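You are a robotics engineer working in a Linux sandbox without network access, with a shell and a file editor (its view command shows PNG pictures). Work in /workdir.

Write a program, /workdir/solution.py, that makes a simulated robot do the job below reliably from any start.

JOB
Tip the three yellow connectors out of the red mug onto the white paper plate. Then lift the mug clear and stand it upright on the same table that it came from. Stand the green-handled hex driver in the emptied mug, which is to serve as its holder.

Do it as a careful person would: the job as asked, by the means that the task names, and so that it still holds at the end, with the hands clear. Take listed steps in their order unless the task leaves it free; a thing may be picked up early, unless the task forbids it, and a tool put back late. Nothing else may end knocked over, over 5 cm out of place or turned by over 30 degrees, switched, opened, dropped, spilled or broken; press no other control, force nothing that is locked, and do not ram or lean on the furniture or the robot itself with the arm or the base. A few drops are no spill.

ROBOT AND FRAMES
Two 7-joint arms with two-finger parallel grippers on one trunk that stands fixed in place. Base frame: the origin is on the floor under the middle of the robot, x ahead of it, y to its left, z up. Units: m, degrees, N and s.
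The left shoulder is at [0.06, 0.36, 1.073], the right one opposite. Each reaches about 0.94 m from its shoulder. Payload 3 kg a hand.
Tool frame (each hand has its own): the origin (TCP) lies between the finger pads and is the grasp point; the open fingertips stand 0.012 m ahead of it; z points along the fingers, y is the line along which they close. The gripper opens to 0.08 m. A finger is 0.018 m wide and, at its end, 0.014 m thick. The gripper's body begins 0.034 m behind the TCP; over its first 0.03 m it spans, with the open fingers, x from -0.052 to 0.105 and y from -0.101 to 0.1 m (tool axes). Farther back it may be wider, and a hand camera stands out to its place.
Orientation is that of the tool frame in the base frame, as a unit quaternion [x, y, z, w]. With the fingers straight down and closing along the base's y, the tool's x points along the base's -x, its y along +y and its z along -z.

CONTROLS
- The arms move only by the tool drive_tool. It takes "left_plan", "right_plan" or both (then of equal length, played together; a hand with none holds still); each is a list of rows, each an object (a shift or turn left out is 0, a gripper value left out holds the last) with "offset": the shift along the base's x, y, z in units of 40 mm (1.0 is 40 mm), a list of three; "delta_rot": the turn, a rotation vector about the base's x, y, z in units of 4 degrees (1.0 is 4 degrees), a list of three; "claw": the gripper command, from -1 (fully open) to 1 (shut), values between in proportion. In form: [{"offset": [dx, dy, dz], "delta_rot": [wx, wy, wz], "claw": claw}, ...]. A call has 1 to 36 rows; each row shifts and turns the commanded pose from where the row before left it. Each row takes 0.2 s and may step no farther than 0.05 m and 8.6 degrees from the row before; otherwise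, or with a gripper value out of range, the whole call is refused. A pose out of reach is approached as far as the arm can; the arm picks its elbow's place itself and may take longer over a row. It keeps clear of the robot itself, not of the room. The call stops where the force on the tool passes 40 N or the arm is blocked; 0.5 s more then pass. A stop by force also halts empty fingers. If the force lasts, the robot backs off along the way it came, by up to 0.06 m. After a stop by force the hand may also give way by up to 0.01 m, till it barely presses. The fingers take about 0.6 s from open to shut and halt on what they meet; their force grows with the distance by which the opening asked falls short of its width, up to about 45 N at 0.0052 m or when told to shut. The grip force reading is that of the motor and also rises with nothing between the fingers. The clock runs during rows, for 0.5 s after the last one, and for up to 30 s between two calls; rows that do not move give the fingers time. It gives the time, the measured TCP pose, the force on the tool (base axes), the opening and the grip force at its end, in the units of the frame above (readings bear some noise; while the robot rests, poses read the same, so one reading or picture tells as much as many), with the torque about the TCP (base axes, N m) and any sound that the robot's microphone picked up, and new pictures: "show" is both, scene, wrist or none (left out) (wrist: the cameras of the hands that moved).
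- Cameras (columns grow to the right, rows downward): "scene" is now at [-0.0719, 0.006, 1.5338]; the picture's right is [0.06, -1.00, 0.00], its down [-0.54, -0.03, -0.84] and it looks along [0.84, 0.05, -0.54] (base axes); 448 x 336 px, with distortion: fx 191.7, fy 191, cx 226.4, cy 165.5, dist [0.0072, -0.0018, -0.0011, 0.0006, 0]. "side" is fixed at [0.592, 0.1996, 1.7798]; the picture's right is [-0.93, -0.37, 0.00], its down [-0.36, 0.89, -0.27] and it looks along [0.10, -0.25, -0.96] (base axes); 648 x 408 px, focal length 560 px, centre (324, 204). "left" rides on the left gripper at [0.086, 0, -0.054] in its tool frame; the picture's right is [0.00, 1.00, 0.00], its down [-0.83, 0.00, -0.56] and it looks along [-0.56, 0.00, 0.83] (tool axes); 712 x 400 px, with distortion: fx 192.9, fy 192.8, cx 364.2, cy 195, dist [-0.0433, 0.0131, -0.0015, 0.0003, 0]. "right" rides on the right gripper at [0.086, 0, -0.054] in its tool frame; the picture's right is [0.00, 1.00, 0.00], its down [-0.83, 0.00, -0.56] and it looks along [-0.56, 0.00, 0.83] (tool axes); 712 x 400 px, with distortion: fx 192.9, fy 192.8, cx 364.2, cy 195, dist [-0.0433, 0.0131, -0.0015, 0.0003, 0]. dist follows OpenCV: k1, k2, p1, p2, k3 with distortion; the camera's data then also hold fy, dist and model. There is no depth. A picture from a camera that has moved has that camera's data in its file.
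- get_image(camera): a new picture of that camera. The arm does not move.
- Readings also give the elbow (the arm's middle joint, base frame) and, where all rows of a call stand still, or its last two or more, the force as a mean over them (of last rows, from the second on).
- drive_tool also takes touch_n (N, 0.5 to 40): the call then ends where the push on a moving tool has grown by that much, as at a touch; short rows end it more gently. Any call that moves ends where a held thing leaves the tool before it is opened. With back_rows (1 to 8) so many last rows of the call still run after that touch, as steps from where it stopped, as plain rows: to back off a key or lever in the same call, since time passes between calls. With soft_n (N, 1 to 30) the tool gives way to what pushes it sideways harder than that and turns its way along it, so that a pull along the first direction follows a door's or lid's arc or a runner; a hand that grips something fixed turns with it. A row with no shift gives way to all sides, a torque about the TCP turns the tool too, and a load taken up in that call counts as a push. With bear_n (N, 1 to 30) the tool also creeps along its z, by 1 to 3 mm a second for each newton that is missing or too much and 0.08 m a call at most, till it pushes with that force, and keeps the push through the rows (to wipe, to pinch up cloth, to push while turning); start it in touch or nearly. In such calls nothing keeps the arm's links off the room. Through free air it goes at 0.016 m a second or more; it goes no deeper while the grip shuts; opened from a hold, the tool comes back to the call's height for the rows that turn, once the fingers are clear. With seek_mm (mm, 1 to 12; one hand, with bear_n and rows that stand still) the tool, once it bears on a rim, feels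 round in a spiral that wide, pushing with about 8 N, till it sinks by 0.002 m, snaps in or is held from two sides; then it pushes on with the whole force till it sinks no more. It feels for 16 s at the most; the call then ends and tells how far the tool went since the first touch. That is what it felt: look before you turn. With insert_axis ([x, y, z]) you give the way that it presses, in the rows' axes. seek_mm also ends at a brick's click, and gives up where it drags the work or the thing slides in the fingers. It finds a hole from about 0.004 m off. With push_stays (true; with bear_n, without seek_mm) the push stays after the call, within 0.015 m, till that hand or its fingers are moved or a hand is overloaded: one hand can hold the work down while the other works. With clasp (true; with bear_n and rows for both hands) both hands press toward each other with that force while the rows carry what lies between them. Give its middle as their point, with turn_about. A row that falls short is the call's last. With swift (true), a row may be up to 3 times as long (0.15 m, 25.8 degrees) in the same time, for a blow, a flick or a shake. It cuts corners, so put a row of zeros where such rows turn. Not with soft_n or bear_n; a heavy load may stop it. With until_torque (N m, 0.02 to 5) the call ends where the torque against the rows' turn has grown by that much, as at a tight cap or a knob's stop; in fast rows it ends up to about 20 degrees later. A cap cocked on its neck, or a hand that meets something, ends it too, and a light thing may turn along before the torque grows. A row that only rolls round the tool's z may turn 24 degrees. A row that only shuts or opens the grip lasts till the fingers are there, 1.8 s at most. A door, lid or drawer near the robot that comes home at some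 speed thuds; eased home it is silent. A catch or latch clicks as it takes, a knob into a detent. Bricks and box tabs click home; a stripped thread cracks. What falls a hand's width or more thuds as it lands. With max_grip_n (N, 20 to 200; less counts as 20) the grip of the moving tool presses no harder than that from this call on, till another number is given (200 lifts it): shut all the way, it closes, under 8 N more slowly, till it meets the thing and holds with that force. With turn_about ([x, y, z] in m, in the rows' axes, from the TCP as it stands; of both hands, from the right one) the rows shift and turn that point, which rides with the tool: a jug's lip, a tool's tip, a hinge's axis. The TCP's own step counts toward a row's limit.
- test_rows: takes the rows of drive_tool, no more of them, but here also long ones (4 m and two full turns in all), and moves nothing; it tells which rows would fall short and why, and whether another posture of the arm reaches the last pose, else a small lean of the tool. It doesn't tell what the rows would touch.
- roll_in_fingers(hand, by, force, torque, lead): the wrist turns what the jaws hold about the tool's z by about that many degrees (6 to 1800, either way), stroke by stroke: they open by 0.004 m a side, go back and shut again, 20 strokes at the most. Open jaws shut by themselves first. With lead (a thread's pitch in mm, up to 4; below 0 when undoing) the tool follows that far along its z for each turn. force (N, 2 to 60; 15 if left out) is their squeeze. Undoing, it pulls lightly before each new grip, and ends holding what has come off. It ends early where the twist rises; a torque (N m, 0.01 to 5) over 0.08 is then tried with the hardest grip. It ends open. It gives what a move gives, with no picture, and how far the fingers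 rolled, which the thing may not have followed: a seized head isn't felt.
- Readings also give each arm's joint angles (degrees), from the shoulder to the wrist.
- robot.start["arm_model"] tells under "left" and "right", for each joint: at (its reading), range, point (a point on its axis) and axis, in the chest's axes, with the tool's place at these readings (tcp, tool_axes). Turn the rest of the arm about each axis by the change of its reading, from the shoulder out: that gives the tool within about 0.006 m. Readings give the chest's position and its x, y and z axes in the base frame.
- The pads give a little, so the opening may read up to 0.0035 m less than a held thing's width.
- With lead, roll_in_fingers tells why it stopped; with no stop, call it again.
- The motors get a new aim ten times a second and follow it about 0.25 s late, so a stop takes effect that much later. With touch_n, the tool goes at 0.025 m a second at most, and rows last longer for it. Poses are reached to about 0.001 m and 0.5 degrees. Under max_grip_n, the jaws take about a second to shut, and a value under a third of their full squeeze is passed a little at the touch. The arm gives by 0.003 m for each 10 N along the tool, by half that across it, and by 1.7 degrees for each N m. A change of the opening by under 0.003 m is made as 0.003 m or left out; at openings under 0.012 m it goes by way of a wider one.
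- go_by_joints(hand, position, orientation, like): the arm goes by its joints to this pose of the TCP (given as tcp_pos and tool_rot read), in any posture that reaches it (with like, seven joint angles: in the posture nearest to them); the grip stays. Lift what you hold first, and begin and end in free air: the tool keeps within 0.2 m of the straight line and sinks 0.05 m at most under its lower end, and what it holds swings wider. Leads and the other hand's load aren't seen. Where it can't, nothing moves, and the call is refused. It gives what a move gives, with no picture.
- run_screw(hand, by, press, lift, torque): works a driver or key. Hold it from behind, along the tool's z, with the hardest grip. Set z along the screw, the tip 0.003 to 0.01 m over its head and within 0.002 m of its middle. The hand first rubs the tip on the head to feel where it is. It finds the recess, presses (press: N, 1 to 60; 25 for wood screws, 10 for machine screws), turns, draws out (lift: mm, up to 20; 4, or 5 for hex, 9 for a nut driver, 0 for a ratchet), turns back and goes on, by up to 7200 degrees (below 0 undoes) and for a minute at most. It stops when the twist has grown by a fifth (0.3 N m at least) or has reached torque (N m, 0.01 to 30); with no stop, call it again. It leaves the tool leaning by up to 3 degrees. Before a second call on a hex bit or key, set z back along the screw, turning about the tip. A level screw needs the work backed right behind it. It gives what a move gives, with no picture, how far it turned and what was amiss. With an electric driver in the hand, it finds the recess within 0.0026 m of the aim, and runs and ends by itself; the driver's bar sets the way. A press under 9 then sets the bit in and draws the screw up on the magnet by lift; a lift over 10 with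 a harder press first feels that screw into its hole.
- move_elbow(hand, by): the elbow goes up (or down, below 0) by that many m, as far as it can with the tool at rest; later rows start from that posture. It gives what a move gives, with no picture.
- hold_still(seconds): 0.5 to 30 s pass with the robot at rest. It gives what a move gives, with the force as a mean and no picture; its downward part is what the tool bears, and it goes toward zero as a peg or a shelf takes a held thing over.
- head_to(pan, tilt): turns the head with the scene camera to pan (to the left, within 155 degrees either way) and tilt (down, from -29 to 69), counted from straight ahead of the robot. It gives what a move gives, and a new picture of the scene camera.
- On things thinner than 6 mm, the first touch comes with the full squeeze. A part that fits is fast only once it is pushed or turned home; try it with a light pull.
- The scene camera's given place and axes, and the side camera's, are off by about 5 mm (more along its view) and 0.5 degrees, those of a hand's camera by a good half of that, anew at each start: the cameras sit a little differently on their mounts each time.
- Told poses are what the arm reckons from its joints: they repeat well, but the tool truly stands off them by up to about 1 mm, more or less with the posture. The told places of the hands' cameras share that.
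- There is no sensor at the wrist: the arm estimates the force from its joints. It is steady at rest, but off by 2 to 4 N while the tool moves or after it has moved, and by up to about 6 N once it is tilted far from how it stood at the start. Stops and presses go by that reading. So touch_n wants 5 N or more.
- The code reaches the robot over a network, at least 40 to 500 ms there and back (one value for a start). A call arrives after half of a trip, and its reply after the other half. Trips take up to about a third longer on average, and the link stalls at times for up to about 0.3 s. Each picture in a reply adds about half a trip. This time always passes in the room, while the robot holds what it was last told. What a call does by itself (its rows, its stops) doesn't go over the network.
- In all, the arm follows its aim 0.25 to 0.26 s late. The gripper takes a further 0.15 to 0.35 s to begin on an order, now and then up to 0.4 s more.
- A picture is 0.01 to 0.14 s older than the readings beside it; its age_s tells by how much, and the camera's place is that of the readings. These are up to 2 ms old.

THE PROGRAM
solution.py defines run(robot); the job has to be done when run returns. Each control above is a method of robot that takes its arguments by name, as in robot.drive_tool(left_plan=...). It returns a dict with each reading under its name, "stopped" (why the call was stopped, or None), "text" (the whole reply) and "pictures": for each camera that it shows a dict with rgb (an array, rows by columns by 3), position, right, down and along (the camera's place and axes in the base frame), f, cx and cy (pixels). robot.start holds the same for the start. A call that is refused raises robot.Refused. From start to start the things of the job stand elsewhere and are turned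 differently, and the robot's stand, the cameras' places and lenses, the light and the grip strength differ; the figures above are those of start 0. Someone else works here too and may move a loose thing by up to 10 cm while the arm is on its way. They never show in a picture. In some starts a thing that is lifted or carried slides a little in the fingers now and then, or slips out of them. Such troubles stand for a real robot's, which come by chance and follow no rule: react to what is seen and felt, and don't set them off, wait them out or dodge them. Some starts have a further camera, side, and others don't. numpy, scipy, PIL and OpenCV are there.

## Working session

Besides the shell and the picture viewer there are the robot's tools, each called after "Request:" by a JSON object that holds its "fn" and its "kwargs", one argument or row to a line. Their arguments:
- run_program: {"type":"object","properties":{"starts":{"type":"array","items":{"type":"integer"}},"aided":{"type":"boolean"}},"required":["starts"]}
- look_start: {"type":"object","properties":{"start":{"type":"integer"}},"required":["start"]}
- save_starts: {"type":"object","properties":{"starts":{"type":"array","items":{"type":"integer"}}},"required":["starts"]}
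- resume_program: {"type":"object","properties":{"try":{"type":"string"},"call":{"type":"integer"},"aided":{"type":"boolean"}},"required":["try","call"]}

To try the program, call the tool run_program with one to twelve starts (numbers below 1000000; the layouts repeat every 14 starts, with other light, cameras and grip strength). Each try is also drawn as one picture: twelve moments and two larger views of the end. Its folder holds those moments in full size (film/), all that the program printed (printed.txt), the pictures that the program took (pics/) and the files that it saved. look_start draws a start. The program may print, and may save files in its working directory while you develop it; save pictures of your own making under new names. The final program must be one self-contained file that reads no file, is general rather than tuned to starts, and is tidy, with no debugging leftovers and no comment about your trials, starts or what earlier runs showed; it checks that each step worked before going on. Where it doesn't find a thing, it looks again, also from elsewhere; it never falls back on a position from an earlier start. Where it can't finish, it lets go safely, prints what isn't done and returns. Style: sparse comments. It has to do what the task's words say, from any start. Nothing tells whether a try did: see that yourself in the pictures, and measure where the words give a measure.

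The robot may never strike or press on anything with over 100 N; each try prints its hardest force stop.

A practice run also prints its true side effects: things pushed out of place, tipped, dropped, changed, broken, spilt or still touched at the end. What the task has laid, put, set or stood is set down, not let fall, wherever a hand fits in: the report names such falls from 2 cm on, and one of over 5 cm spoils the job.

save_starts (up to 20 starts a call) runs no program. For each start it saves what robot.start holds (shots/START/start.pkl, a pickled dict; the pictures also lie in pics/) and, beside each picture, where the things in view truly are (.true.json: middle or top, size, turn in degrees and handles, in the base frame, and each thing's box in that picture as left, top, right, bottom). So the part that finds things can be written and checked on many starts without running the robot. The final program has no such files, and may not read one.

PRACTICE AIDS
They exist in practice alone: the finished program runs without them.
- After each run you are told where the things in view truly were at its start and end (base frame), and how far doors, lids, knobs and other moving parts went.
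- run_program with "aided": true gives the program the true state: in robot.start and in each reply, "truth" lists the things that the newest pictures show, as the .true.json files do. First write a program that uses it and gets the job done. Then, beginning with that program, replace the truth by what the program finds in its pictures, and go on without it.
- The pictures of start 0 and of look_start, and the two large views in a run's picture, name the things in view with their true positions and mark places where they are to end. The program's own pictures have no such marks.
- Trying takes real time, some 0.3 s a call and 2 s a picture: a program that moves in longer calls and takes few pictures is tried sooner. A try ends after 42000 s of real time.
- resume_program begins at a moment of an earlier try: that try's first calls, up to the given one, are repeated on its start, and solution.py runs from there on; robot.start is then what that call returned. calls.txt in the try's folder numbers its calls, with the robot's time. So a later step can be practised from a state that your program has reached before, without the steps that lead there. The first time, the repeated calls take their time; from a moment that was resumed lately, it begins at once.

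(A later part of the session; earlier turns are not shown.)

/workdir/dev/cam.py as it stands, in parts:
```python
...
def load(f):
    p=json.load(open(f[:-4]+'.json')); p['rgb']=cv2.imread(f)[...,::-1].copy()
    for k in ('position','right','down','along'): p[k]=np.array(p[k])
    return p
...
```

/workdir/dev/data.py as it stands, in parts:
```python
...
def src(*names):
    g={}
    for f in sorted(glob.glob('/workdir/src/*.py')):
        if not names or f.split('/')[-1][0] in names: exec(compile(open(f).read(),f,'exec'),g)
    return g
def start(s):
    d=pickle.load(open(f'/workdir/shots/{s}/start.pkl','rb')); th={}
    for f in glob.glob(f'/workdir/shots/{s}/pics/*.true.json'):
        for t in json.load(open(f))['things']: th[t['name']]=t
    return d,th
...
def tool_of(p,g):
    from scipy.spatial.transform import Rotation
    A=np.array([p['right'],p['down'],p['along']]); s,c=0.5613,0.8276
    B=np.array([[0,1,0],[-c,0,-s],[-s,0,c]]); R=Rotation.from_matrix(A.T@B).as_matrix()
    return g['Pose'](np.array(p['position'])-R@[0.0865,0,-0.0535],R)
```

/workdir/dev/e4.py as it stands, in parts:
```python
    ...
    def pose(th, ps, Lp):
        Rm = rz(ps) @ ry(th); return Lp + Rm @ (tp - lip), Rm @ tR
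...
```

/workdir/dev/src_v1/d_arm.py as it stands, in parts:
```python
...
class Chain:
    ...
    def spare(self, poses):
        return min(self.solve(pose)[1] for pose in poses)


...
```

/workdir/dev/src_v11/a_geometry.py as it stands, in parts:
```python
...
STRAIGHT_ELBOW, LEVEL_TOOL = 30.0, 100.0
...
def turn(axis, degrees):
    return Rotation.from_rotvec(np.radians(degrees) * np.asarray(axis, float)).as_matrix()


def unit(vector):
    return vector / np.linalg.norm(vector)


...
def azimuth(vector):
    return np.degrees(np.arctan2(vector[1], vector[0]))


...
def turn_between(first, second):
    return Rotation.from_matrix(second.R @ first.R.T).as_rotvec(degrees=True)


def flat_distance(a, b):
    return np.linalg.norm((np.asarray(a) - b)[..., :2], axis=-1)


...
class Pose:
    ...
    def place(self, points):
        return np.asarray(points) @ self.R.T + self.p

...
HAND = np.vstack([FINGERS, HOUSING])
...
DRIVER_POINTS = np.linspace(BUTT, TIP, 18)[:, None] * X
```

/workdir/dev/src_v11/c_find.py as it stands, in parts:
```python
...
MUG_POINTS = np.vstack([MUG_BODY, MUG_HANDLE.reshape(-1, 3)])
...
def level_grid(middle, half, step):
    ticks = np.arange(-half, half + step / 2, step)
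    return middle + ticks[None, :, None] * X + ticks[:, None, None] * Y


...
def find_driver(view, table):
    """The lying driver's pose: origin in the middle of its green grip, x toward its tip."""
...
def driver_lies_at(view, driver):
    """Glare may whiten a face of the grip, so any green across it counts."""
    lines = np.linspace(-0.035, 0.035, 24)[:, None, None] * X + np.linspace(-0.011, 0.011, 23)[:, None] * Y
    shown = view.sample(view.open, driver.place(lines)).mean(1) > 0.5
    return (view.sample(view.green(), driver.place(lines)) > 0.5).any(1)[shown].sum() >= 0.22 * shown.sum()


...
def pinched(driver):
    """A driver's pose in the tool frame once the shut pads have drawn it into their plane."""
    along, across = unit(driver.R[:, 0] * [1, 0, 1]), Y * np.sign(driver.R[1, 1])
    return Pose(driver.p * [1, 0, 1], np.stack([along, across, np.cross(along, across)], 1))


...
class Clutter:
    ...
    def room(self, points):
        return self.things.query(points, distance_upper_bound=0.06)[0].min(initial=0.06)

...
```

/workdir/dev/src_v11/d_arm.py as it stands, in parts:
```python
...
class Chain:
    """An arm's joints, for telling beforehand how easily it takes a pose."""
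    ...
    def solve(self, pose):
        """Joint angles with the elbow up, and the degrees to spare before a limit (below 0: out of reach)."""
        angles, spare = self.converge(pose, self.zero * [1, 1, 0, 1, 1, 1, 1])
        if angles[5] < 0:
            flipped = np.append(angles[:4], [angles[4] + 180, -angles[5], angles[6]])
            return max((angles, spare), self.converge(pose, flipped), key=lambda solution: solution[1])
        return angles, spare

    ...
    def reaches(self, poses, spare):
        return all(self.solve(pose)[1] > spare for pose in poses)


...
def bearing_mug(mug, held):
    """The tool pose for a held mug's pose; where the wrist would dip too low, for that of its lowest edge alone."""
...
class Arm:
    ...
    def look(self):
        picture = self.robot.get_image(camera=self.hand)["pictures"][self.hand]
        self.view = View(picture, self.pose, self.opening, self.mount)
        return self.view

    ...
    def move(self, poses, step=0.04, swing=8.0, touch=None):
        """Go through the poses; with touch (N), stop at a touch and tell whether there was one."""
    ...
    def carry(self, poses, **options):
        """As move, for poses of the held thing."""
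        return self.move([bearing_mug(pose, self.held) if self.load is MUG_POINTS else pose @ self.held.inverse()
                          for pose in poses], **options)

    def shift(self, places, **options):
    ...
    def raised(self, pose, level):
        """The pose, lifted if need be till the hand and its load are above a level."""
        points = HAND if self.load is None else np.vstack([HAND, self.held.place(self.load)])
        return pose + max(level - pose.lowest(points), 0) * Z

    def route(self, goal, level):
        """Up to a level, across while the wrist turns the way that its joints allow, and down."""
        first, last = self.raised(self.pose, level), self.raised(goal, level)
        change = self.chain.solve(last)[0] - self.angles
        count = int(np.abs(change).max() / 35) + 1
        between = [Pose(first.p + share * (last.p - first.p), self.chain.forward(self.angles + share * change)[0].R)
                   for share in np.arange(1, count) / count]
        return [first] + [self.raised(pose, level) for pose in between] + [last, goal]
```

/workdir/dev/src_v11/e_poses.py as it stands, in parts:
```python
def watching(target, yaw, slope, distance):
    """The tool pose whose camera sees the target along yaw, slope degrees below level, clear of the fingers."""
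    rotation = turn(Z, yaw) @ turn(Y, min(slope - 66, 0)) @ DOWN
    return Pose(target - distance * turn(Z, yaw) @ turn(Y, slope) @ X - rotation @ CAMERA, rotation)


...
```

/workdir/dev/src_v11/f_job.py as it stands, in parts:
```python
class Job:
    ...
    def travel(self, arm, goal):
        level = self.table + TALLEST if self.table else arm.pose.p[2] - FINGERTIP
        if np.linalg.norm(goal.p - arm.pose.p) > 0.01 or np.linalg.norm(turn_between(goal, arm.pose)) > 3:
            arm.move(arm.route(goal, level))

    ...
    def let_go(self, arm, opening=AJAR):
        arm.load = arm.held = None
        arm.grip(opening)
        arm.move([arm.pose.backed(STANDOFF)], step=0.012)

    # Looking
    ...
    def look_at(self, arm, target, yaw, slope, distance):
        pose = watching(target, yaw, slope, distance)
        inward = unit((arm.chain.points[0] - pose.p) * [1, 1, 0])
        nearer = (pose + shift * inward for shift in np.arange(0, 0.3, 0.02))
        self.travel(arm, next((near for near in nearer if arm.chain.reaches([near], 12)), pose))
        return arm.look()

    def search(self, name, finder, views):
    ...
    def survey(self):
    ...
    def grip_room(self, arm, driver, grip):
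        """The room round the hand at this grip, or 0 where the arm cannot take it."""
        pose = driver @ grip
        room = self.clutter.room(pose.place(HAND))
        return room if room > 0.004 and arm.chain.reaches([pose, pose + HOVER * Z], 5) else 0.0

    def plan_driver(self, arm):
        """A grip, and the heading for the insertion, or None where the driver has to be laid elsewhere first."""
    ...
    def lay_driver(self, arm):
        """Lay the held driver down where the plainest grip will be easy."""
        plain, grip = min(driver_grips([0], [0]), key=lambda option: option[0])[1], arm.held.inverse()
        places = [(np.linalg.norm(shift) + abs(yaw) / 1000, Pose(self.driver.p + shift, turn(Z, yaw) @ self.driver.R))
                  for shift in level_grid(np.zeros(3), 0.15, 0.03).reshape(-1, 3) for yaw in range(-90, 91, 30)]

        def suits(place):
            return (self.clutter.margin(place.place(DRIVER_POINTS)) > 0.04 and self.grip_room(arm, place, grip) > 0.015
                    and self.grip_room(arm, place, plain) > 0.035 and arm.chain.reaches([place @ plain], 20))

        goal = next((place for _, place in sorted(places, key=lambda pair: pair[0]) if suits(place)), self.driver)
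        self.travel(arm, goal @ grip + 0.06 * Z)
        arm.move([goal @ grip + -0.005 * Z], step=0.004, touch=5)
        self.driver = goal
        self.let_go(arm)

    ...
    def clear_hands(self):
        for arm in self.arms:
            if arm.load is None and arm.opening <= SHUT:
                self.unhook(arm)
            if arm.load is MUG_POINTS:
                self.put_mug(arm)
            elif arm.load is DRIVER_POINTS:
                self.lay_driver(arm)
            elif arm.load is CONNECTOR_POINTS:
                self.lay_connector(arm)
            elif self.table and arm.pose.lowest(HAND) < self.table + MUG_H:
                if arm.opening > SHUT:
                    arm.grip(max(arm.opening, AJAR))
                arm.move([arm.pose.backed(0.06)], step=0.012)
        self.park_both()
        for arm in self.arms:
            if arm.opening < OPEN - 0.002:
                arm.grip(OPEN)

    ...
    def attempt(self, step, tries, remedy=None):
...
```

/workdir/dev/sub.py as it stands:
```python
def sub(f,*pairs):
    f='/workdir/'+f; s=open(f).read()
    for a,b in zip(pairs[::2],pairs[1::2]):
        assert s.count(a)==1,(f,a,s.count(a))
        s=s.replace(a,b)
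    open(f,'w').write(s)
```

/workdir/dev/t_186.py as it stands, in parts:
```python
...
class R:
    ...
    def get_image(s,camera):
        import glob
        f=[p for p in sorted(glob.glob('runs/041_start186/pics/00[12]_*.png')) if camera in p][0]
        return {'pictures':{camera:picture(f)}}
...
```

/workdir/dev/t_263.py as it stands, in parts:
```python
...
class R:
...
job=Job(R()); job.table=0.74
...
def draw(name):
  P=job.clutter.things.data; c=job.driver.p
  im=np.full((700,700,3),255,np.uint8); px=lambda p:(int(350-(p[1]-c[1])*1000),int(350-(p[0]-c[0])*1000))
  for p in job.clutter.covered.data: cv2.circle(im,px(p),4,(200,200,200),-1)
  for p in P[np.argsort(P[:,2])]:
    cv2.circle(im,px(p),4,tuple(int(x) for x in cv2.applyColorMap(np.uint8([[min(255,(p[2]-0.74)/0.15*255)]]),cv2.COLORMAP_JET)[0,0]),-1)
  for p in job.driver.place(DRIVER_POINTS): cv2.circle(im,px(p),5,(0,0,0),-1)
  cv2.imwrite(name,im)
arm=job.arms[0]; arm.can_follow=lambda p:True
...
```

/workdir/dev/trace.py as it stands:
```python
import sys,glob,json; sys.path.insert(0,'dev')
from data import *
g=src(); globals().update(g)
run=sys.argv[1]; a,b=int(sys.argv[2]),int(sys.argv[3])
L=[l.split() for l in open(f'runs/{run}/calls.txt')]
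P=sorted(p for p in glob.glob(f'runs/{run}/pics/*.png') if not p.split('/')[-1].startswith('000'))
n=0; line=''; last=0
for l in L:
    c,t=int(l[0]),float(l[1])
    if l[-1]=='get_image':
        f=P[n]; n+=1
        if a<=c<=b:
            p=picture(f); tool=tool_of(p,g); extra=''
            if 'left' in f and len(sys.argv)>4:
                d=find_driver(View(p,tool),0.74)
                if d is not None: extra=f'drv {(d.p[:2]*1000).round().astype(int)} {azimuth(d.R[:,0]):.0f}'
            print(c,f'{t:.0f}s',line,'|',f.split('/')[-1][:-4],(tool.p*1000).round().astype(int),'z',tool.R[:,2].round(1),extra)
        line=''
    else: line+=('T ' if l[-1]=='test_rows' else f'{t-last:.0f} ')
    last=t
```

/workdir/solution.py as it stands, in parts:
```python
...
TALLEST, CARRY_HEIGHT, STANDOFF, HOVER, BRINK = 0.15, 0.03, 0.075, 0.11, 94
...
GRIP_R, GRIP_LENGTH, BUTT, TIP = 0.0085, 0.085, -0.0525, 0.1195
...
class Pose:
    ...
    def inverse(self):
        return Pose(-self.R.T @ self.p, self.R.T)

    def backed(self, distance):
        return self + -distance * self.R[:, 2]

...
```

```bash
cd /workdir && cat > dev/apply_v12.py <<'EOF'
import sys; sys.path.insert(0,'dev')
from sub import sub
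sub('src/f_job.py',
'''        places = [(np.linalg.norm(shift) + abs(yaw) / 1000, Pose(self.driver.p + shift, turn(Z, yaw) @ self.driver.R))
                  for shift in level_grid(np.zeros(3), 0.15, 0.03).reshape(-1, 3) for yaw in range(-90, 91, 30)]

        def suits(place):
            return (self.clutter.margin(place.place(DRIVER_POINTS)) > 0.04 and self.grip_room(arm, place, grip) > 0.015
                    and self.grip_room(arm, place, plain) > 0.035 and arm.chain.reaches([place @ plain], 20))

        goal = next((place for _, place in sorted(places, key=lambda pair: pair[0]) if suits(place)), self.driver)
''',
'''        places = [Pose(self.driver.p + shift, turn(Z, yaw) @ self.driver.R)
                  for shift in level_grid(np.zeros(3), 0.21, 0.03).reshape(-1, 3) for yaw in range(-90, 91, 30)]

        def cost(place):
            room_now, room_later = (self.clutter.room((place @ hand).place(HAND)) for hand in (grip, plain))
            margin, inside = self.clutter.margin(place.place(DRIVER_POINTS)), self.clutter.inside(place.p)
            lacking = np.maximum([0.02 - room_now, 0.035 - room_later, 0.04 - margin, 0.06 - inside], 0)
            way = flat_distance(place.p, self.driver.p) + np.linalg.norm(turn_between(place, self.driver)) / 1000
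            return way + lacking @ [30, 20, 10, 20]

        goal = next((place for place in sorted(places, key=cost)
                     if self.grip_room(arm, place, grip) and arm.chain.reaches([place @ plain], 20)), self.driver)
''',
'''        pose = watching(target, yaw, slope, distance)
        inward = unit((arm.chain.points[0] - pose.p) * [1, 1, 0])
        nearer = (pose + shift * inward for shift in np.arange(0, 0.3, 0.02))
        self.travel(arm, next((near for near in nearer if arm.chain.reaches([near], 12)), pose))
        return arm.look()
''',
'''        self.travel(arm, arm.drawn_in(watching(target, yaw, slope, distance), 12))
        return arm.look()
''')
sub('src/d_arm.py',
'''    def route(self, goal, level):
''',
'''    def drawn_in(self, pose, spare):
        """The pose, brought nearer to the shoulder if need be till the arm takes it with some degrees to spare."""
        inward = unit((self.chain.points[0] - pose.p) * [1, 1, 0])
        nearer = (pose + shift * inward for shift in np.arange(0, 0.3, 0.01))
        return next((near for near in nearer if self.chain.reaches([near], spare)), pose)

    def route(self, goal, level):
''')
EOF
python3 dev/apply_v12.py && grep -n "level_grid" -A 5 src/b_view.py src/c_find.py | head -20; python3 dev/trace.py 062_start262 1 400 2>/dev/null | grep -n -i "short\|stop" | head; cat runs/062_start262/printed.txt; cat runs/062_start263/printed.txt; cat runs/05*_start253/printed.txt
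```

```text
src/c_find.py:180:def level_grid(middle, half, step):
src/c_find.py-181-    ticks = np.arange(-half, half + step / 2, step)
src/c_find.py-182-    return middle + ticks[None, :, None] * X + ticks[:, None, None] * Y
src/c_find.py-183-
src/c_find.py-184-
src/c_find.py-185-def find_plate(views, table, near, within):
--
src/c_find.py:189:        grid = level_grid(np.append(near[:2], table + height), within + PLATE_R + 0.01, step)
src/c_find.py:190:        spokes = level_grid(np.zeros(3), radius + 3 * step - radius % step, step)
src/c_find.py-191-        ring = np.exp(-((np.linalg.norm(spokes, axis=2) - radius) / 0.002) ** 2)
src/c_find.py-192-        ring *= weight / ring.sum()
src/c_find.py-193-        twice = 2 * np.arctan2(spokes[..., 1], spokes[..., 0])
src/c_find.py-194-        for view in views:
src/c_find.py-195-            grey = cv2.GaussianBlur(view.sample(view.grey, grid), (0, 0), 0.8)
--
src/c_find.py:210:    grid = level_grid(np.zeros(3), half, step)
src/c_find.py-211-    green = (view.sample(view.green(), plane.place(grid)) > 0.5).astype(np.uint8)
src/c_find.py-212-    count, labels = cv2.connectedComponents(cv2.dilate(green, np.ones((gap, gap))))
src/c_find.py-213-    if count < 2:
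src/c_find.py-214-        return None
Setback: the right arm fell short: 
Setback: it slipped out of the fingers
Setback: the driver is not where it was
Setback: it slipped out of the fingers
Setback: the driver does not come to lie within an easy grip
Setback: the left arm fell short: 
Setback: the hand met something above the driver
Setback: the driver does not come to lie within an easy grip
Setback: it slipped out of the fingers
Setback: it slipped out of the fingers
Setback: the left arm fell short: 
Setback: the left arm fell short: 
Setback: the left arm fell short: 
Setback: the left arm fell short: 
Setback: the left arm fell short: 
Setback: the hand met something above the driver
Setback: it slipped out of the fingers
Not done: standing the driver in the mug.
Setback: the driver is not where it was
Setback: the left arm fell short: 
Setback: the driver is not where it was
```

```bash
cd /workdir && cat > dev/apply_v12b.py <<'EOF'
import sys; sys.path.insert(0,'dev')
from sub import sub
sub('src/d_arm.py',
'''    def drawn_in(self, pose, spare):
        """The pose, brought nearer to the shoulder if need be till the arm takes it with some degrees to spare."""
        inward = unit((self.chain.points[0] - pose.p) * [1, 1, 0])
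        nearer = (pose + shift * inward for shift in np.arange(0, 0.3, 0.01))
        return next((near for near in nearer if self.chain.reaches([near], spare)), pose)
''',
'''    def drawn_in(self, pose, bend):
        """The pose, brought nearer to the shoulder if need be till the elbow has that many degrees to spare."""
        inward = unit((self.chain.points[0] - pose.p) * [1, 1, 0])
        nearer = (pose + shift * inward for shift in np.arange(0, 0.3, 0.01))
        return next((near for near in nearer if self.chain.solve(near)[0][3] > STRAIGHT_ELBOW + bend), pose)
''',
'''        first, last = self.raised(self.pose, level), self.raised(goal, level)
''',
'''        first, last = self.drawn_in(self.raised(self.pose, level), 5), self.drawn_in(self.raised(goal, level), 20)
''',
'''        return [first] + [self.raised(pose, level) for pose in between] + [last, goal]
''',
'''        return [first] + [self.drawn_in(self.raised(pose, level), 20) for pose in between] + [last, goal]
''')
EOF
python3 dev/apply_v12b.py; cat dev/trace.py; python3 dev/trace.py 062_start262 1 400 | head -80
```

```text
import sys,glob,json; sys.path.insert(0,'dev')
from data import *
g=src(); globals().update(g)
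run=sys.argv[1]; a,b=int(sys.argv[2]),int(sys.argv[3])
L=[l.split() for l in open(f'runs/{run}/calls.txt')]
P=sorted(p for p in glob.glob(f'runs/{run}/pics/*.png') if not p.split('/')[-1].startswith('000'))
n=0; line=''; last=0
for l in L:
    c,t=int(l[0]),float(l[1])
    if l[-1]=='get_image':
        f=P[n]; n+=1
        if a<=c<=b:
            p=picture(f); tool=tool_of(p,g); extra=''
            if 'left' in f and len(sys.argv)>4:
                d=find_driver(View(p,tool),0.74)
                if d is not None: extra=f'drv {(d.p[:2]*1000).round().astype(int)} {azimuth(d.R[:,0]):.0f}'
            print(c,f'{t:.0f}s',line,'|',f.split('/')[-1][:-4],(tool.p*1000).round().astype(int),'z',tool.R[:,2].round(1),extra)
        line=''
    else: line+=('T ' if l[-1]=='test_rows' else f'{t-last:.0f} ')
    last=t
1 0s  | 001_left [ 614  218 1129] z [ 0.  0. -1.] 
2 1s  | 002_right [ 574 -238 1064] z [ 0. -0. -1.] 
7 13s 4 T 1 6  | 009_right [582  66 852] z [ 0.8 -0.  -0.5] 
10 16s 1 2  | 012_right [605  70 834] z [ 0.8  0.  -0.5] 
12 18s 2  | 014_right [621  70 827] z [ 0.8  0.  -0.5] 
14 20s 2  | 017_right [645  70 810] z [ 0.8  0.  -0.5] 
16 22s 1  | 019_right [646  71 811] z [ 0.8 -0.  -0.5] 
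19 25s 2 2  | 023_right [646  70 841] z [ 0.8 -0.  -0.5] 
21 29s 4  | 026_right [729  40 886] z [ 0.3 -0.2 -0.9] 
24 33s 3 1  | 029_right [774  -3 909] z [ 0.1 -0.2 -1. ] 
26 37s 3  | 032_right [732  38 903] z [ 0.3 -0.4 -0.9] 
28 41s 4  | 034_right [667  64 877] z [ 0.8 -0.2 -0.6] 
30 44s 2  | 037_right [644  69 858] z [ 0.9  0.  -0.4] 
32 45s 1  | 039_right [643  65 849] z [ 0.9  0.  -0.4] 
41 78s 2 2 1 4 12 8 2 1  | 051_left [ 620  298 1071] z [-0. -0. -1.] 
42 79s  | 052_right [ 620 -300 1071] z [ 0.  0. -1.] 
48 103s 3 T 1 11 9  | 061_right [578  60 851] z [ 0.8  0.  -0.5] 
51 106s 1 2  | 064_right [599  65 834] z [ 0.8  0.  -0.5] 
53 108s 2  | 066_right [616  66 823] z [ 0.8  0.  -0.5] 
55 110s 2  | 069_right [639  67 810] z [ 0.8  0.  -0.5] 
57 112s 1  | 071_right [640  66 811] z [ 0.8  0.  -0.5] 
60 115s 2 2  | 074_right [640  66 840] z [ 0.8  0.  -0.5] 
62 121s 6  | 077_right [726  39 886] z [ 0.3 -0.2 -0.9] 
64 127s 6  | 079_right [805 -51 889] z [ 0.   0.2 -1. ] 
66 131s 4  | 082_right [794 -83 874] z [ 0.4  0.5 -0.8] 
68 134s 2  | 084_right [787 -93 876] z [ 0.4  0.6 -0.7] 
70 137s 3  | 086_right [ 779 -109  876] z [ 0.5  0.7 -0.6] 
72 140s 3  | 089_right [ 768 -123  871] z [ 0.5  0.7 -0.4] 
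74 142s 2  | 091_right [ 769 -122  886] z [ 0.5  0.7 -0.4] 
76 147s 4  | 093_right [808 -74 896] z [ 0.1  0.4 -0.9] 
78 151s 4  | 096_right [786 -17 906] z [-0.  0. -1.] 
80 156s 4  | 098_right [727  36 903] z [ 0.3 -0.2 -0.9] 
82 160s 4  | 101_right [664  63 875] z [ 0.7 -0.2 -0.7] 
84 163s 2  | 103_right [639  65 857] z [ 0.8  0.  -0.6] 
86 164s 2  | 105_right [644  67 847] z [ 0.8  0.  -0.6] 
95 198s 2 3 1 4 12 8 2 1  | 117_left [ 620  299 1071] z [-0.  0. -1.] 
96 198s  | 118_right [ 621 -300 1070] z [-0.  0. -1.] 
98 202s 4  | 120_left [764 119 947] z [ 0.  0. -1.] 
101 216s 3 11  | 124_right [ 747 -134  953] z [-0. -0. -1.] 
102 216s  | 125_left [ 620  299 1071] z [ 0. -0. -1.] 
103 216s  | 126_right [ 747 -134  952] z [-0. -0. -1.] 
107 231s 11 1 2  | 131_left [758 173 966] z [ 0.1  0.  -1. ] 
109 234s 4  | 133_left [772 237 968] z [ 0.  -0.1 -1. ] 
114 255s T 14 1 3  | 139_left [796 192 864] z [ 0. -0. -1.] 
117 259s 1 2  | 142_left [797 194 818] z [-0.  0. -1.] 
119 261s 2  | 144_left [796 193 784] z [ 0. -0. -1.] 
121 263s 2  | 146_left [797 193 765] z [-0. -0. -1.] 
126 273s 2 1 2 5  | 152_right [ 515   -4 1070] z [ 0.6  0.2 -0.8] 
128 275s 2  | 154_right [ 515   -4 1070] z [ 0.6  0.2 -0.8] 
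130 279s 3  | 156_right [ 515   -4 1070] z [ 0.6  0.2 -0.8] 
138 295s 2 3 1 2 1 1 5  | 165_left [ 673  131 1045] z [ 0.1 -0.2 -1. ] 
139 295s  | 166_right [ 515   -4 1070] z [ 0.6  0.2 -0.8] 
```

```bash
cd /workdir && cat dev/data.py; cat > dev/t_elbow.py <<'EOF'
import sys,glob; sys.path.insert(0,'dev')
from data import *
g=src(); globals().update(g)
d,th=start(0)
ch={h:Chain(d,h) for h in ('left','right')}
for run in sorted(glob.glob('runs/062_*')+glob.glob('runs/058_*')):
    out=[]
    for f in sorted(glob.glob(run+'/pics/*.json')):
        n=f.split('/')[-1][:-5]; h=n.split('_')[1]
        if h not in ch or n.startswith('000') or 'true' in n: continue
        p=json.load(open(f)); p={k:np.array(v) if isinstance(v,list) else v for k,v in p.items()}
        t=tool_of(p,g); a,s=ch[h].solve(t)
        if a[3]<56: out.append(f'{n[:5]}:{a[3]:.0f}')
    print(run[5:],' '.join(out))
EOF
python3 dev/t_elbow.py
```

```text
import pickle,json,glob,sys,numpy as np
def src(*names):
    g={}
    for f in sorted(glob.glob('/workdir/src/*.py')):
        if not names or f.split('/')[-1][0] in names: exec(compile(open(f).read(),f,'exec'),g)
    return g
def start(s):
    d=pickle.load(open(f'/workdir/shots/{s}/start.pkl','rb')); th={}
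    for f in glob.glob(f'/workdir/shots/{s}/pics/*.true.json'):
        for t in json.load(open(f))['things']: th[t['name']]=t
    return d,th
def picture(f):
    import cv2
    p=json.load(open(f[:-4]+'.json')); p['rgb']=cv2.imread(f)[...,::-1].copy(); return p
def tool_of(p,g):
    from scipy.spatial.transform import Rotation
    A=np.array([p['right'],p['down'],p['along']]); s,c=0.5613,0.8276
    B=np.array([[0,1,0],[-c,0,-s],[-s,0,c]]); R=Rotation.from_matrix(A.T@B).as_matrix()
    return g['Pose'](np.array(p['position'])-R@[0.0865,0,-0.0535],R)
058_start248 044_r:51
058_start249 
058_start250 085_l:49 088_l:48 091_l:46 102_l:46 105_l:46 112_l:46 114_l:46 121_l:46 124_l:46 131_l:46 133_l:46 140_l:46 142_l:47 149_l:47 151_l:47 158_l:47 160_l:49 167_l:47 169_l:47 176_l:45 178_l:47
058_start251 
058_start252 046_r:55
058_start253 107_l:55 111_l:53 113_l:48 115_l:47
058_start254 084_l:55 087_l:54 090_l:52 092_l:49 098_l:51
058_start255 
058_start256 
058_start257 
058_start258 
058_start259 111_l:53 113_l:51 116_l:50
062_start260 
062_start261 
062_start262 029_r:33 096_r:40
062_start263 166_l:51 170_l:49 172_l:47 174_l:46 192_l:50 196_l:50 198_l:47 200_l:47 221_l:56 223_l:54 225_l:52 278_l:54 281_l:53 284_l:52 286_l:51 529_l:46 532_l:41 534_l:39 536_l:36 543_l:39 566_l:54 586_l:56 588_l:55 590_l:54 608_l:46 611_l:42 613_l:38 615_l:38 632_l:30 652_l:56 670_l:48 673_l:45 675_l:42 700_l:56 702_l:54
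062_start264 084_l:51 087_l:47 090_l:41 092_l:41
062_start265 
062_start266 
062_start267 
062_start268 
062_start269 
062_start270 
062_start271 
```

```bash
cd /workdir && cat > dev/apply_v12c.py <<'EOF'
import sys; sys.path.insert(0,'dev')
from sub import sub
sub('src/d_arm.py',
'''        return self.move([bearing_mug(pose, self.held) if self.load is MUG_POINTS else pose @ self.held.inverse()
                          for pose in poses], **options)
''',
'''        if self.load is MUG_POINTS:
            return self.move([self.drawn_in(bearing_mug(pose, self.held), 20) for pose in poses], **options)
        return self.move([pose @ self.held.inverse() for pose in poses], **options)
''')
sub('src/f_job.py',
'''        arm.move([arm.pose.backed(STANDOFF)], step=0.012)
''',
'''        arm.move([arm.drawn_in(arm.pose.backed(STANDOFF), 5)], step=0.012)
''',
'''                arm.move([arm.pose.backed(0.06)], step=0.012)
''',
'''                arm.move([arm.drawn_in(arm.pose.backed(0.06), 5)], step=0.012)
''')
sub('src/c_find.py',
'''    """Glare may whiten a face of the grip, so any green across it counts."""
    lines''',
'''    """Where the grip is partly hidden or whitened by glare, any green across it counts."""
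    seen = find_driver(view, driver.p[2] - GRIP_R)
    if seen is not None:
        return flat_distance(seen.p, driver.p) < 0.015
    lines''')
EOF
python3 dev/apply_v12c.py; ./build.sh; awk 'length>120' solution.py; ls dev/*.py | tr '\n' ' '; grep -l "driver_lies_at" dev/*.py
```

```text
1432 solution.py
dev/apply_v12.py dev/apply_v12b.py dev/apply_v12c.py dev/base.py dev/cam.py dev/data.py dev/drop.py dev/e1.py dev/e2.py dev/e3.py dev/e4.py dev/f1.py dev/f2.py dev/grips.py dev/grips2.py dev/hook.py dev/hookfilm.py dev/hull.py dev/k1.py dev/kin.py dev/lookouts.py dev/m1.py dev/m2.py dev/mont.py dev/odd.py dev/pic_at.py dev/probe.py dev/resume.py dev/sheet.py dev/solution_047.py dev/solution_052.py dev/solution_054.py dev/solution_v10.py dev/solution_v11.py dev/stat.py dev/stat2.py dev/steep.py dev/sub.py dev/t1.py dev/t10.py dev/t11.py dev/t12.py dev/t2.py dev/t3.py dev/t4.py dev/t5.py dev/t6.py dev/t7.py dev/t8.py dev/t9.py dev/t_186.py dev/t_200.py dev/t_244.py dev/t_250.py dev/t_263.py dev/t_area.py dev/t_elbow.py dev/t_fallen.py dev/t_hull.py dev/t_ins.py dev/t_lies.py dev/t_lies2.py dev/t_margin.py dev/t_moved.py dev/t_pad.py dev/t_push.py dev/t_reach.py dev/t_reach2.py dev/t_red.py dev/t_rim.py dev/t_stand.py dev/t_swing.py dev/t_swing2.py dev/t_swing3.py dev/t_swing4.py dev/t_way.py dev/trace.py dev/truth.py dev/probe.py
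dev/solution_047.py
dev/solution_052.py
dev/solution_054.py
dev/solution_v10.py
dev/solution_v11.py
dev/t_lies.py
dev/t_lies2.py
```

```bash
cd /workdir && cat > dev/t_263b.py <<'EOF'
import sys; sys.path.insert(0,'dev')
from t_263 import *
import glob
load('155_left','156_right','160_left','162_left')
grip,yaw=job.plan_driver(arm); print('yaw',yaw)
arm.held=pinched(grip.inverse()); arm.load=DRIVER_POINTS
job.travel=lambda a,g:None; arm.move=lambda *a,**k:None; job.let_go=lambda a:None
old=job.driver
t=time.process_time(); job.lay_driver(arm); print('cpu',time.process_time()-t)
print(old.p,'->',job.driver.p,azimuth(old.R[:,0]),azimuth(job.driver.R[:,0]),'margin',job.clutter.margin(job.driver.place(DRIVER_POINTS)),job.clutter.inside(job.driver.p))
draw('view/c263.png')
print(job.plan_driver(arm)[1])
im=cv2.imread('view/c263.png'); a=cv2.imread('runs/062_start263/pics/160_left.png'); b=cv2.imread('runs/062_start263/pics/162_left.png')
out=np.full((800,1412,3),255,np.uint8); out[:700,:700]=im; out[:400,700:]=a; out[400:,700:]=b; cv2.imwrite('view/c263.png',out)
EOF
python3 dev/t_263b.py
```

```text
[ 0.669 -0.028  0.74 ] [0.733 0.041 0.748] -1.9091491699218808
yaw None
cpu 1.5548533279999996
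[0.733 0.041 0.748] -> [0.763 0.251 0.748] -1.9091491699218808 -91.90914916992188 margin 0.046708012406517334 0.10893959727226202
-90
```

View /workdir/view/c263.png

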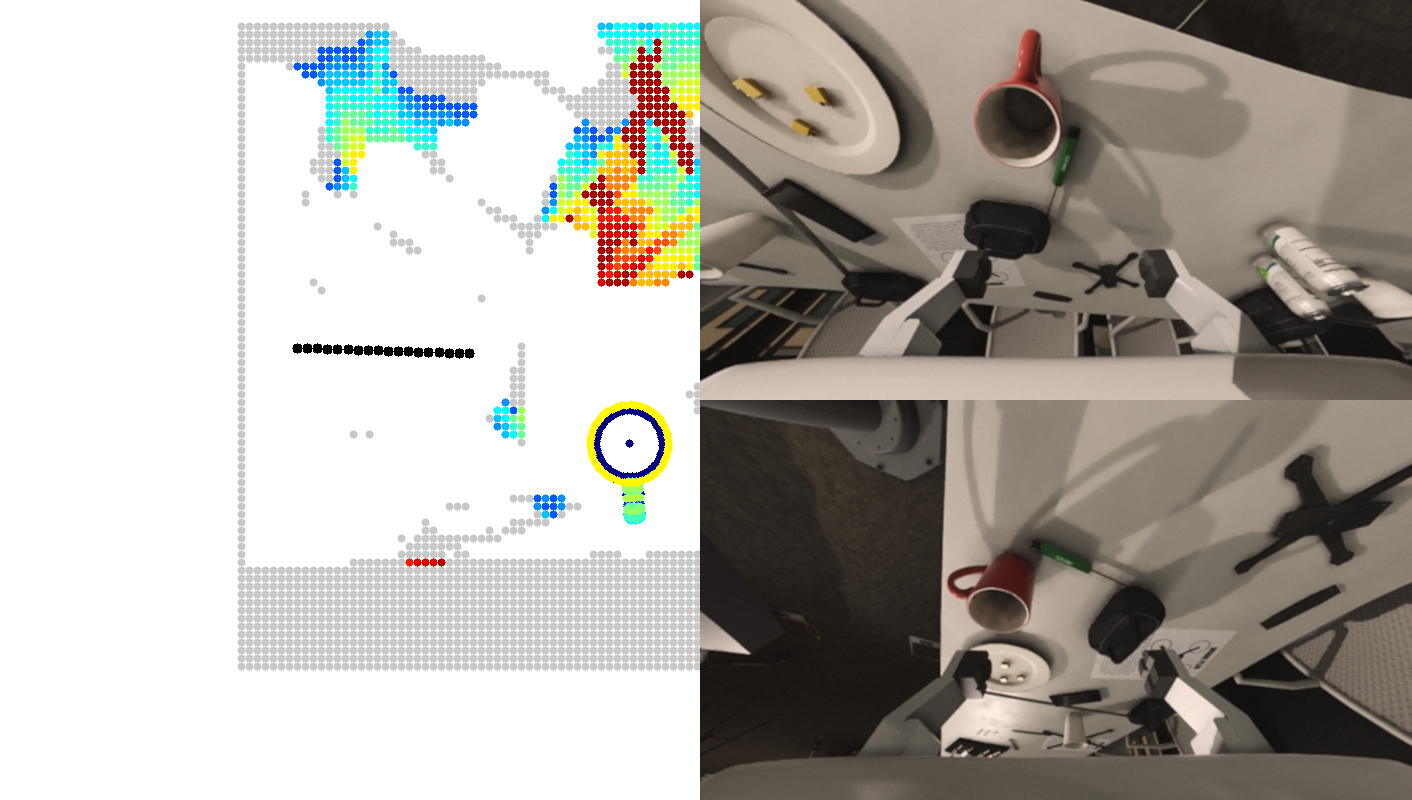

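```bash
cd /workdir && cat build.sh dev/resume.py; cat dev/t_lies2.py | head -40; python3 dev/trace.py 062_start263 100 135 d
```

```text
#!/bin/bash
cd /workdir; cat src/*.py > solution.py; for x in "$@"; do cat dev/$x.py >> solution.py; done; python3 -m py_compile solution.py && wc -l solution.py; rm -rf __pycache__

# ---- dev: resume at check_connectors ----
import pickle as _pk
def _run(robot):
    st = dict(robot.start); print(sorted(st))
    base = _pk.load(open('/workdir/shots/183/start.pkl', 'rb'))
    for k in base:
        st.setdefault(k, base[k])
    st['pictures'] = {h: robot.get_image(camera=h)['pictures'][h] for h in ('left', 'right')}
    class R:
        start = st
        def __getattr__(s, n): return getattr(robot, n)
    job = Job(R()); job.survey(); job.lifted = job.tipped = True
    print(job.attempt(job.check_connectors, 4, job.recover))
_hook(Job, 'level_pile', lambda a, r: _mm(a[1].pose.p))
_hook(Job, 'reach_down', lambda a, r: _grip(r[0]))
import sys,glob; sys.path.insert(0,'dev')
from data import *
from multiprocessing import Pool
g=src(); globals().update(g)
def one(run):
    P=sorted(p for p in glob.glob(f'{run}/pics/*_left.png') if not p.split('/')[-1].startswith('000'))
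    out=[]; ref=None; lastp=None
    for f in P:
        p=json.load(open(f[:-4]+'.json')); tool=tool_of(p,g); z=tool.p[2]
        if 0.852<z<0.875 and tool.R[2,2]<-0.7:
            ref=find_driver(View(picture(f),tool,0.04),0.74); lastp=tool.p
        elif ref is not None and z<0.83 and flat_distance(tool.p,lastp)<0.02:
            v=View(picture(f),tool,0.04); d=find_driver(v,0.74)
            out.append((f[5:],round(z,3),bool(driver_lies_at(v,ref)),None if d is None else round(float(flat_distance(d.p,ref.p)),4)))
        else: ref=None
    return out
runs=sum((glob.glob(f'runs/{n}_start*') for n in ('052','054','056','058','059','060','061','062')),[])
with Pool(2) as p: R=sum(p.map(one,runs),[])
print(len(R),'none',sum(r[3] is None for r in R))
D=np.array([r[3] for r in R if r[3] is not None and r[2]]); print(np.percentile(D,[50,90,99]))
for r in R:
    if not r[2] or (r[3] or 0)>0.008: print(r)
103 147s 1 2 3 3 1  | 123_left [ 621  298 1069] z [-0.  0. -1.] drv [796 363] -98
104 148s  | 124_right [ 621 -299 1070] z [ 0. -0. -1.] 
107 152s 1 3  | 128_left [759 329 966] z [ 0.1  0.1 -1. ] drv [797 362] -99
109 155s 4  | 130_left [759 395 965] z [ 0.1 -0.  -1. ] drv [796 365] -99
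114 165s T 3 1 4  | 136_left [799 375 864] z [ 0.1  0.2 -1. ] drv [798 365] -99
117 168s 1 2  | 139_left [801 372 819] z [ 0.1  0.1 -1. ] drv [799 365] -99
119 171s 2  | 142_left [800 373 783] z [ 0.1  0.1 -1. ] drv [799 364] -99
121 172s 2  | 144_left [801 373 765] z [ 0.1  0.1 -1. ] drv [799 364] -99
127 184s 2 2 2 5 1  | 151_left [717 107 976] z [-0.2 -0.7 -0.6] drv [734  39] -2
131 191s 3 3 1  | 155_left [ 621  298 1070] z [-0. -0. -1.] drv [732  36] -3
132 191s  | 156_right [ 620 -299 1069] z [-0.  0. -1.] 
135 195s 1 3  | 160_left [684  23 965] z [ 0.1  0.  -1. ] drv [734  36] -3
```

```bash
cd /workdir && cat > dev/resume_drv.py <<'EOF'

# ---- dev: resume at stand_driver ----
import pickle as _pk
def run(robot):
    st = dict(robot.start)
    base = _pk.load(open('/workdir/shots/11/start.pkl', 'rb'))
    for k in base:
        st.setdefault(k, base[k])
    st['pictures'] = {h: robot.get_image(camera=h)['pictures'][h] for h in ('left', 'right')}
    class R:
        start = st
        def __getattr__(s, n): return getattr(robot, n)
    job = Job(R()); job.survey(); job.lifted = job.tipped = True
    print(job.attempt(job.stand_driver, 10, job.recover))
EOF
./build.sh resume_drv; sed -n 126,133p runs/062_start263/calls.txt
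```

```text
1446 solution.py
126 183.7 s drive_tool
127 183.8 s get_image
128 186.7 s drive_tool
129 189.5 s drive_tool
130 190.9 s drive_tool
131 191.0 s get_image
132 191.2 s get_image
133 192.3 s drive_tool
```

Request:
{"fn": "resume_program", "kwargs": {
  "try": "062_start263",
  "call": 130
}}

```text
start 263: the program ran to its end; ended at 290 s after 70 calls; force stops 0; side effects: none; picture: runs/066_start263/film.png
truly, at the start (base frame, m): mug middle [0.642, 0.02, 0.787], turned 180.0 degrees; paper plate middle [0.727, -0.301, 0.749], turned -72.0 degrees; power connector middle [0.646, 0.012, 0.751], turned 0.0 degrees; power connector middle [0.674, 0.012, 0.751], turned 0.0 degrees; power connector middle [0.66, 0.035, 0.751], turned 0.0 degrees; second window-side table top top [0.925, 0.363, 0.74], turned -88.0 degrees; hex driver middle [0.831, 0.28, 0.748], turned -100.0 degrees; slim can middle [0.782, 0.516, 0.807], turned 55.0 degrees
truly, at the end (base frame, m): mug middle [0.651, -0.023, 0.787], turned -178.0 degrees; paper plate middle [0.727, -0.301, 0.749], turned -72.0 degrees; power connector middle [0.771, -0.323, 0.749], turned 56.0 degrees; power connector middle [0.732, -0.348, 0.749], turned -55.0 degrees; power connector middle [0.719, -0.281, 0.749], turned 12.0 degrees; second window-side table top top [0.925, 0.363, 0.74], turned -88.0 degrees; hex driver middle [0.67, -0.038, 0.82], turned 90.0 degrees; tool pouch middle [0.89, -0.029, 0.791], turned 88.0 degrees
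True
```

```bash
cd /workdir && ./build.sh && awk 'length>120' solution.py; grep -n "dev\|pickle\|open(" solution.py; python3 -m pyflakes solution.py 2>/dev/null; rm -rf dev/src_v12; cp -r src dev/src_v12; cp solution.py dev/solution_v12.py; md5sum solution.py; diff dev/solution_v11.py solution.py
```

```text
1432 solution.py
7ba8133c623ea1bf9485caeb3f6a488d  solution.py
460c460,463
<     """Glare may whiten a face of the grip, so any green across it counts."""
---
>     """Where the grip is partly hidden or whitened by glare, any green across it counts."""
>     seen = find_driver(view, driver.p[2] - GRIP_R)
>     if seen is not None:
>         return flat_distance(seen.p, driver.p) < 0.015
669,670c672,674
<         return self.move([bearing_mug(pose, self.held) if self.load is MUG_POINTS else pose @ self.held.inverse()
<                           for pose in poses], **options)
---
>         if self.load is MUG_POINTS:
>             return self.move([self.drawn_in(bearing_mug(pose, self.held), 20) for pose in poses], **options)
>         return self.move([pose @ self.held.inverse() for pose in poses], **options)
687a692,697
>     def drawn_in(self, pose, bend):
>         """The pose, brought nearer to the shoulder if need be till the elbow has that many degrees to spare."""
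>         inward = unit((self.chain.points[0] - pose.p) * [1, 1, 0])
>         nearer = (pose + shift * inward for shift in np.arange(0, 0.3, 0.01))
>         return next((near for near in nearer if self.chain.solve(near)[0][3] > STRAIGHT_ELBOW + bend), pose)
> 
690c700
<         first, last = self.raised(self.pose, level), self.raised(goal, level)
---
>         first, last = self.drawn_in(self.raised(self.pose, level), 5), self.drawn_in(self.raised(goal, level), 20)
695c705
<         return [first] + [self.raised(pose, level) for pose in between] + [last, goal]
---
>         return [first] + [self.drawn_in(self.raised(pose, level), 20) for pose in between] + [last, goal]
831c841
<         arm.move([arm.pose.backed(STANDOFF)], step=0.012)
---
>         arm.move([arm.drawn_in(arm.pose.backed(STANDOFF), 5)], step=0.012)
839,842c849
<         pose = watching(target, yaw, slope, distance)
<         inward = unit((arm.chain.points[0] - pose.p) * [1, 1, 0])
<         nearer = (pose + shift * inward for shift in np.arange(0, 0.3, 0.02))
<         self.travel(arm, next((near for near in nearer if arm.chain.reaches([near], 12)), pose))
---
>         self.travel(arm, arm.drawn_in(watching(target, yaw, slope, distance), 12))
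1285,1286c1292,1293
<         places = [(np.linalg.norm(shift) + abs(yaw) / 1000, Pose(self.driver.p + shift, turn(Z, yaw) @ self.driver.R))
<                   for shift in level_grid(np.zeros(3), 0.15, 0.03).reshape(-1, 3) for yaw in range(-90, 91, 30)]
---
>         places = [Pose(self.driver.p + shift, turn(Z, yaw) @ self.driver.R)
>                   for shift in level_grid(np.zeros(3), 0.21, 0.03).reshape(-1, 3) for yaw in range(-90, 91, 30)]
1288,1290c1295,1300
<         def suits(place):
<             return (self.clutter.margin(place.place(DRIVER_POINTS)) > 0.04 and self.grip_room(arm, place, grip) > 0.015
<                     and self.grip_room(arm, place, plain) > 0.035 and arm.chain.reaches([place @ plain], 20))
---
>         def cost(place):
>             room_now, room_later = (self.clutter.room((place @ hand).place(HAND)) for hand in (grip, plain))
>             margin, inside = self.clutter.margin(place.place(DRIVER_POINTS)), self.clutter.inside(place.p)
>             lacking = np.maximum([0.02 - room_now, 0.035 - room_later, 0.04 - margin, 0.06 - inside], 0)
>             way = flat_distance(place.p, self.driver.p) + np.linalg.norm(turn_between(place, self.driver)) / 1000
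>             return way + lacking @ [30, 20, 10, 20]
1292c1302,1303
<         goal = next((place for _, place in sorted(places, key=lambda pair: pair[0]) if suits(place)), self.driver)
---
>         goal = next((place for place in sorted(places, key=cost)
>                      if self.grip_room(arm, place, grip) and arm.chain.reaches([place @ plain], 20)), self.driver)
1378c1389
<                 arm.move([arm.pose.backed(0.06)], step=0.012)
---
>                 arm.move([arm.drawn_in(arm.pose.backed(0.06), 5)], step=0.012)
```

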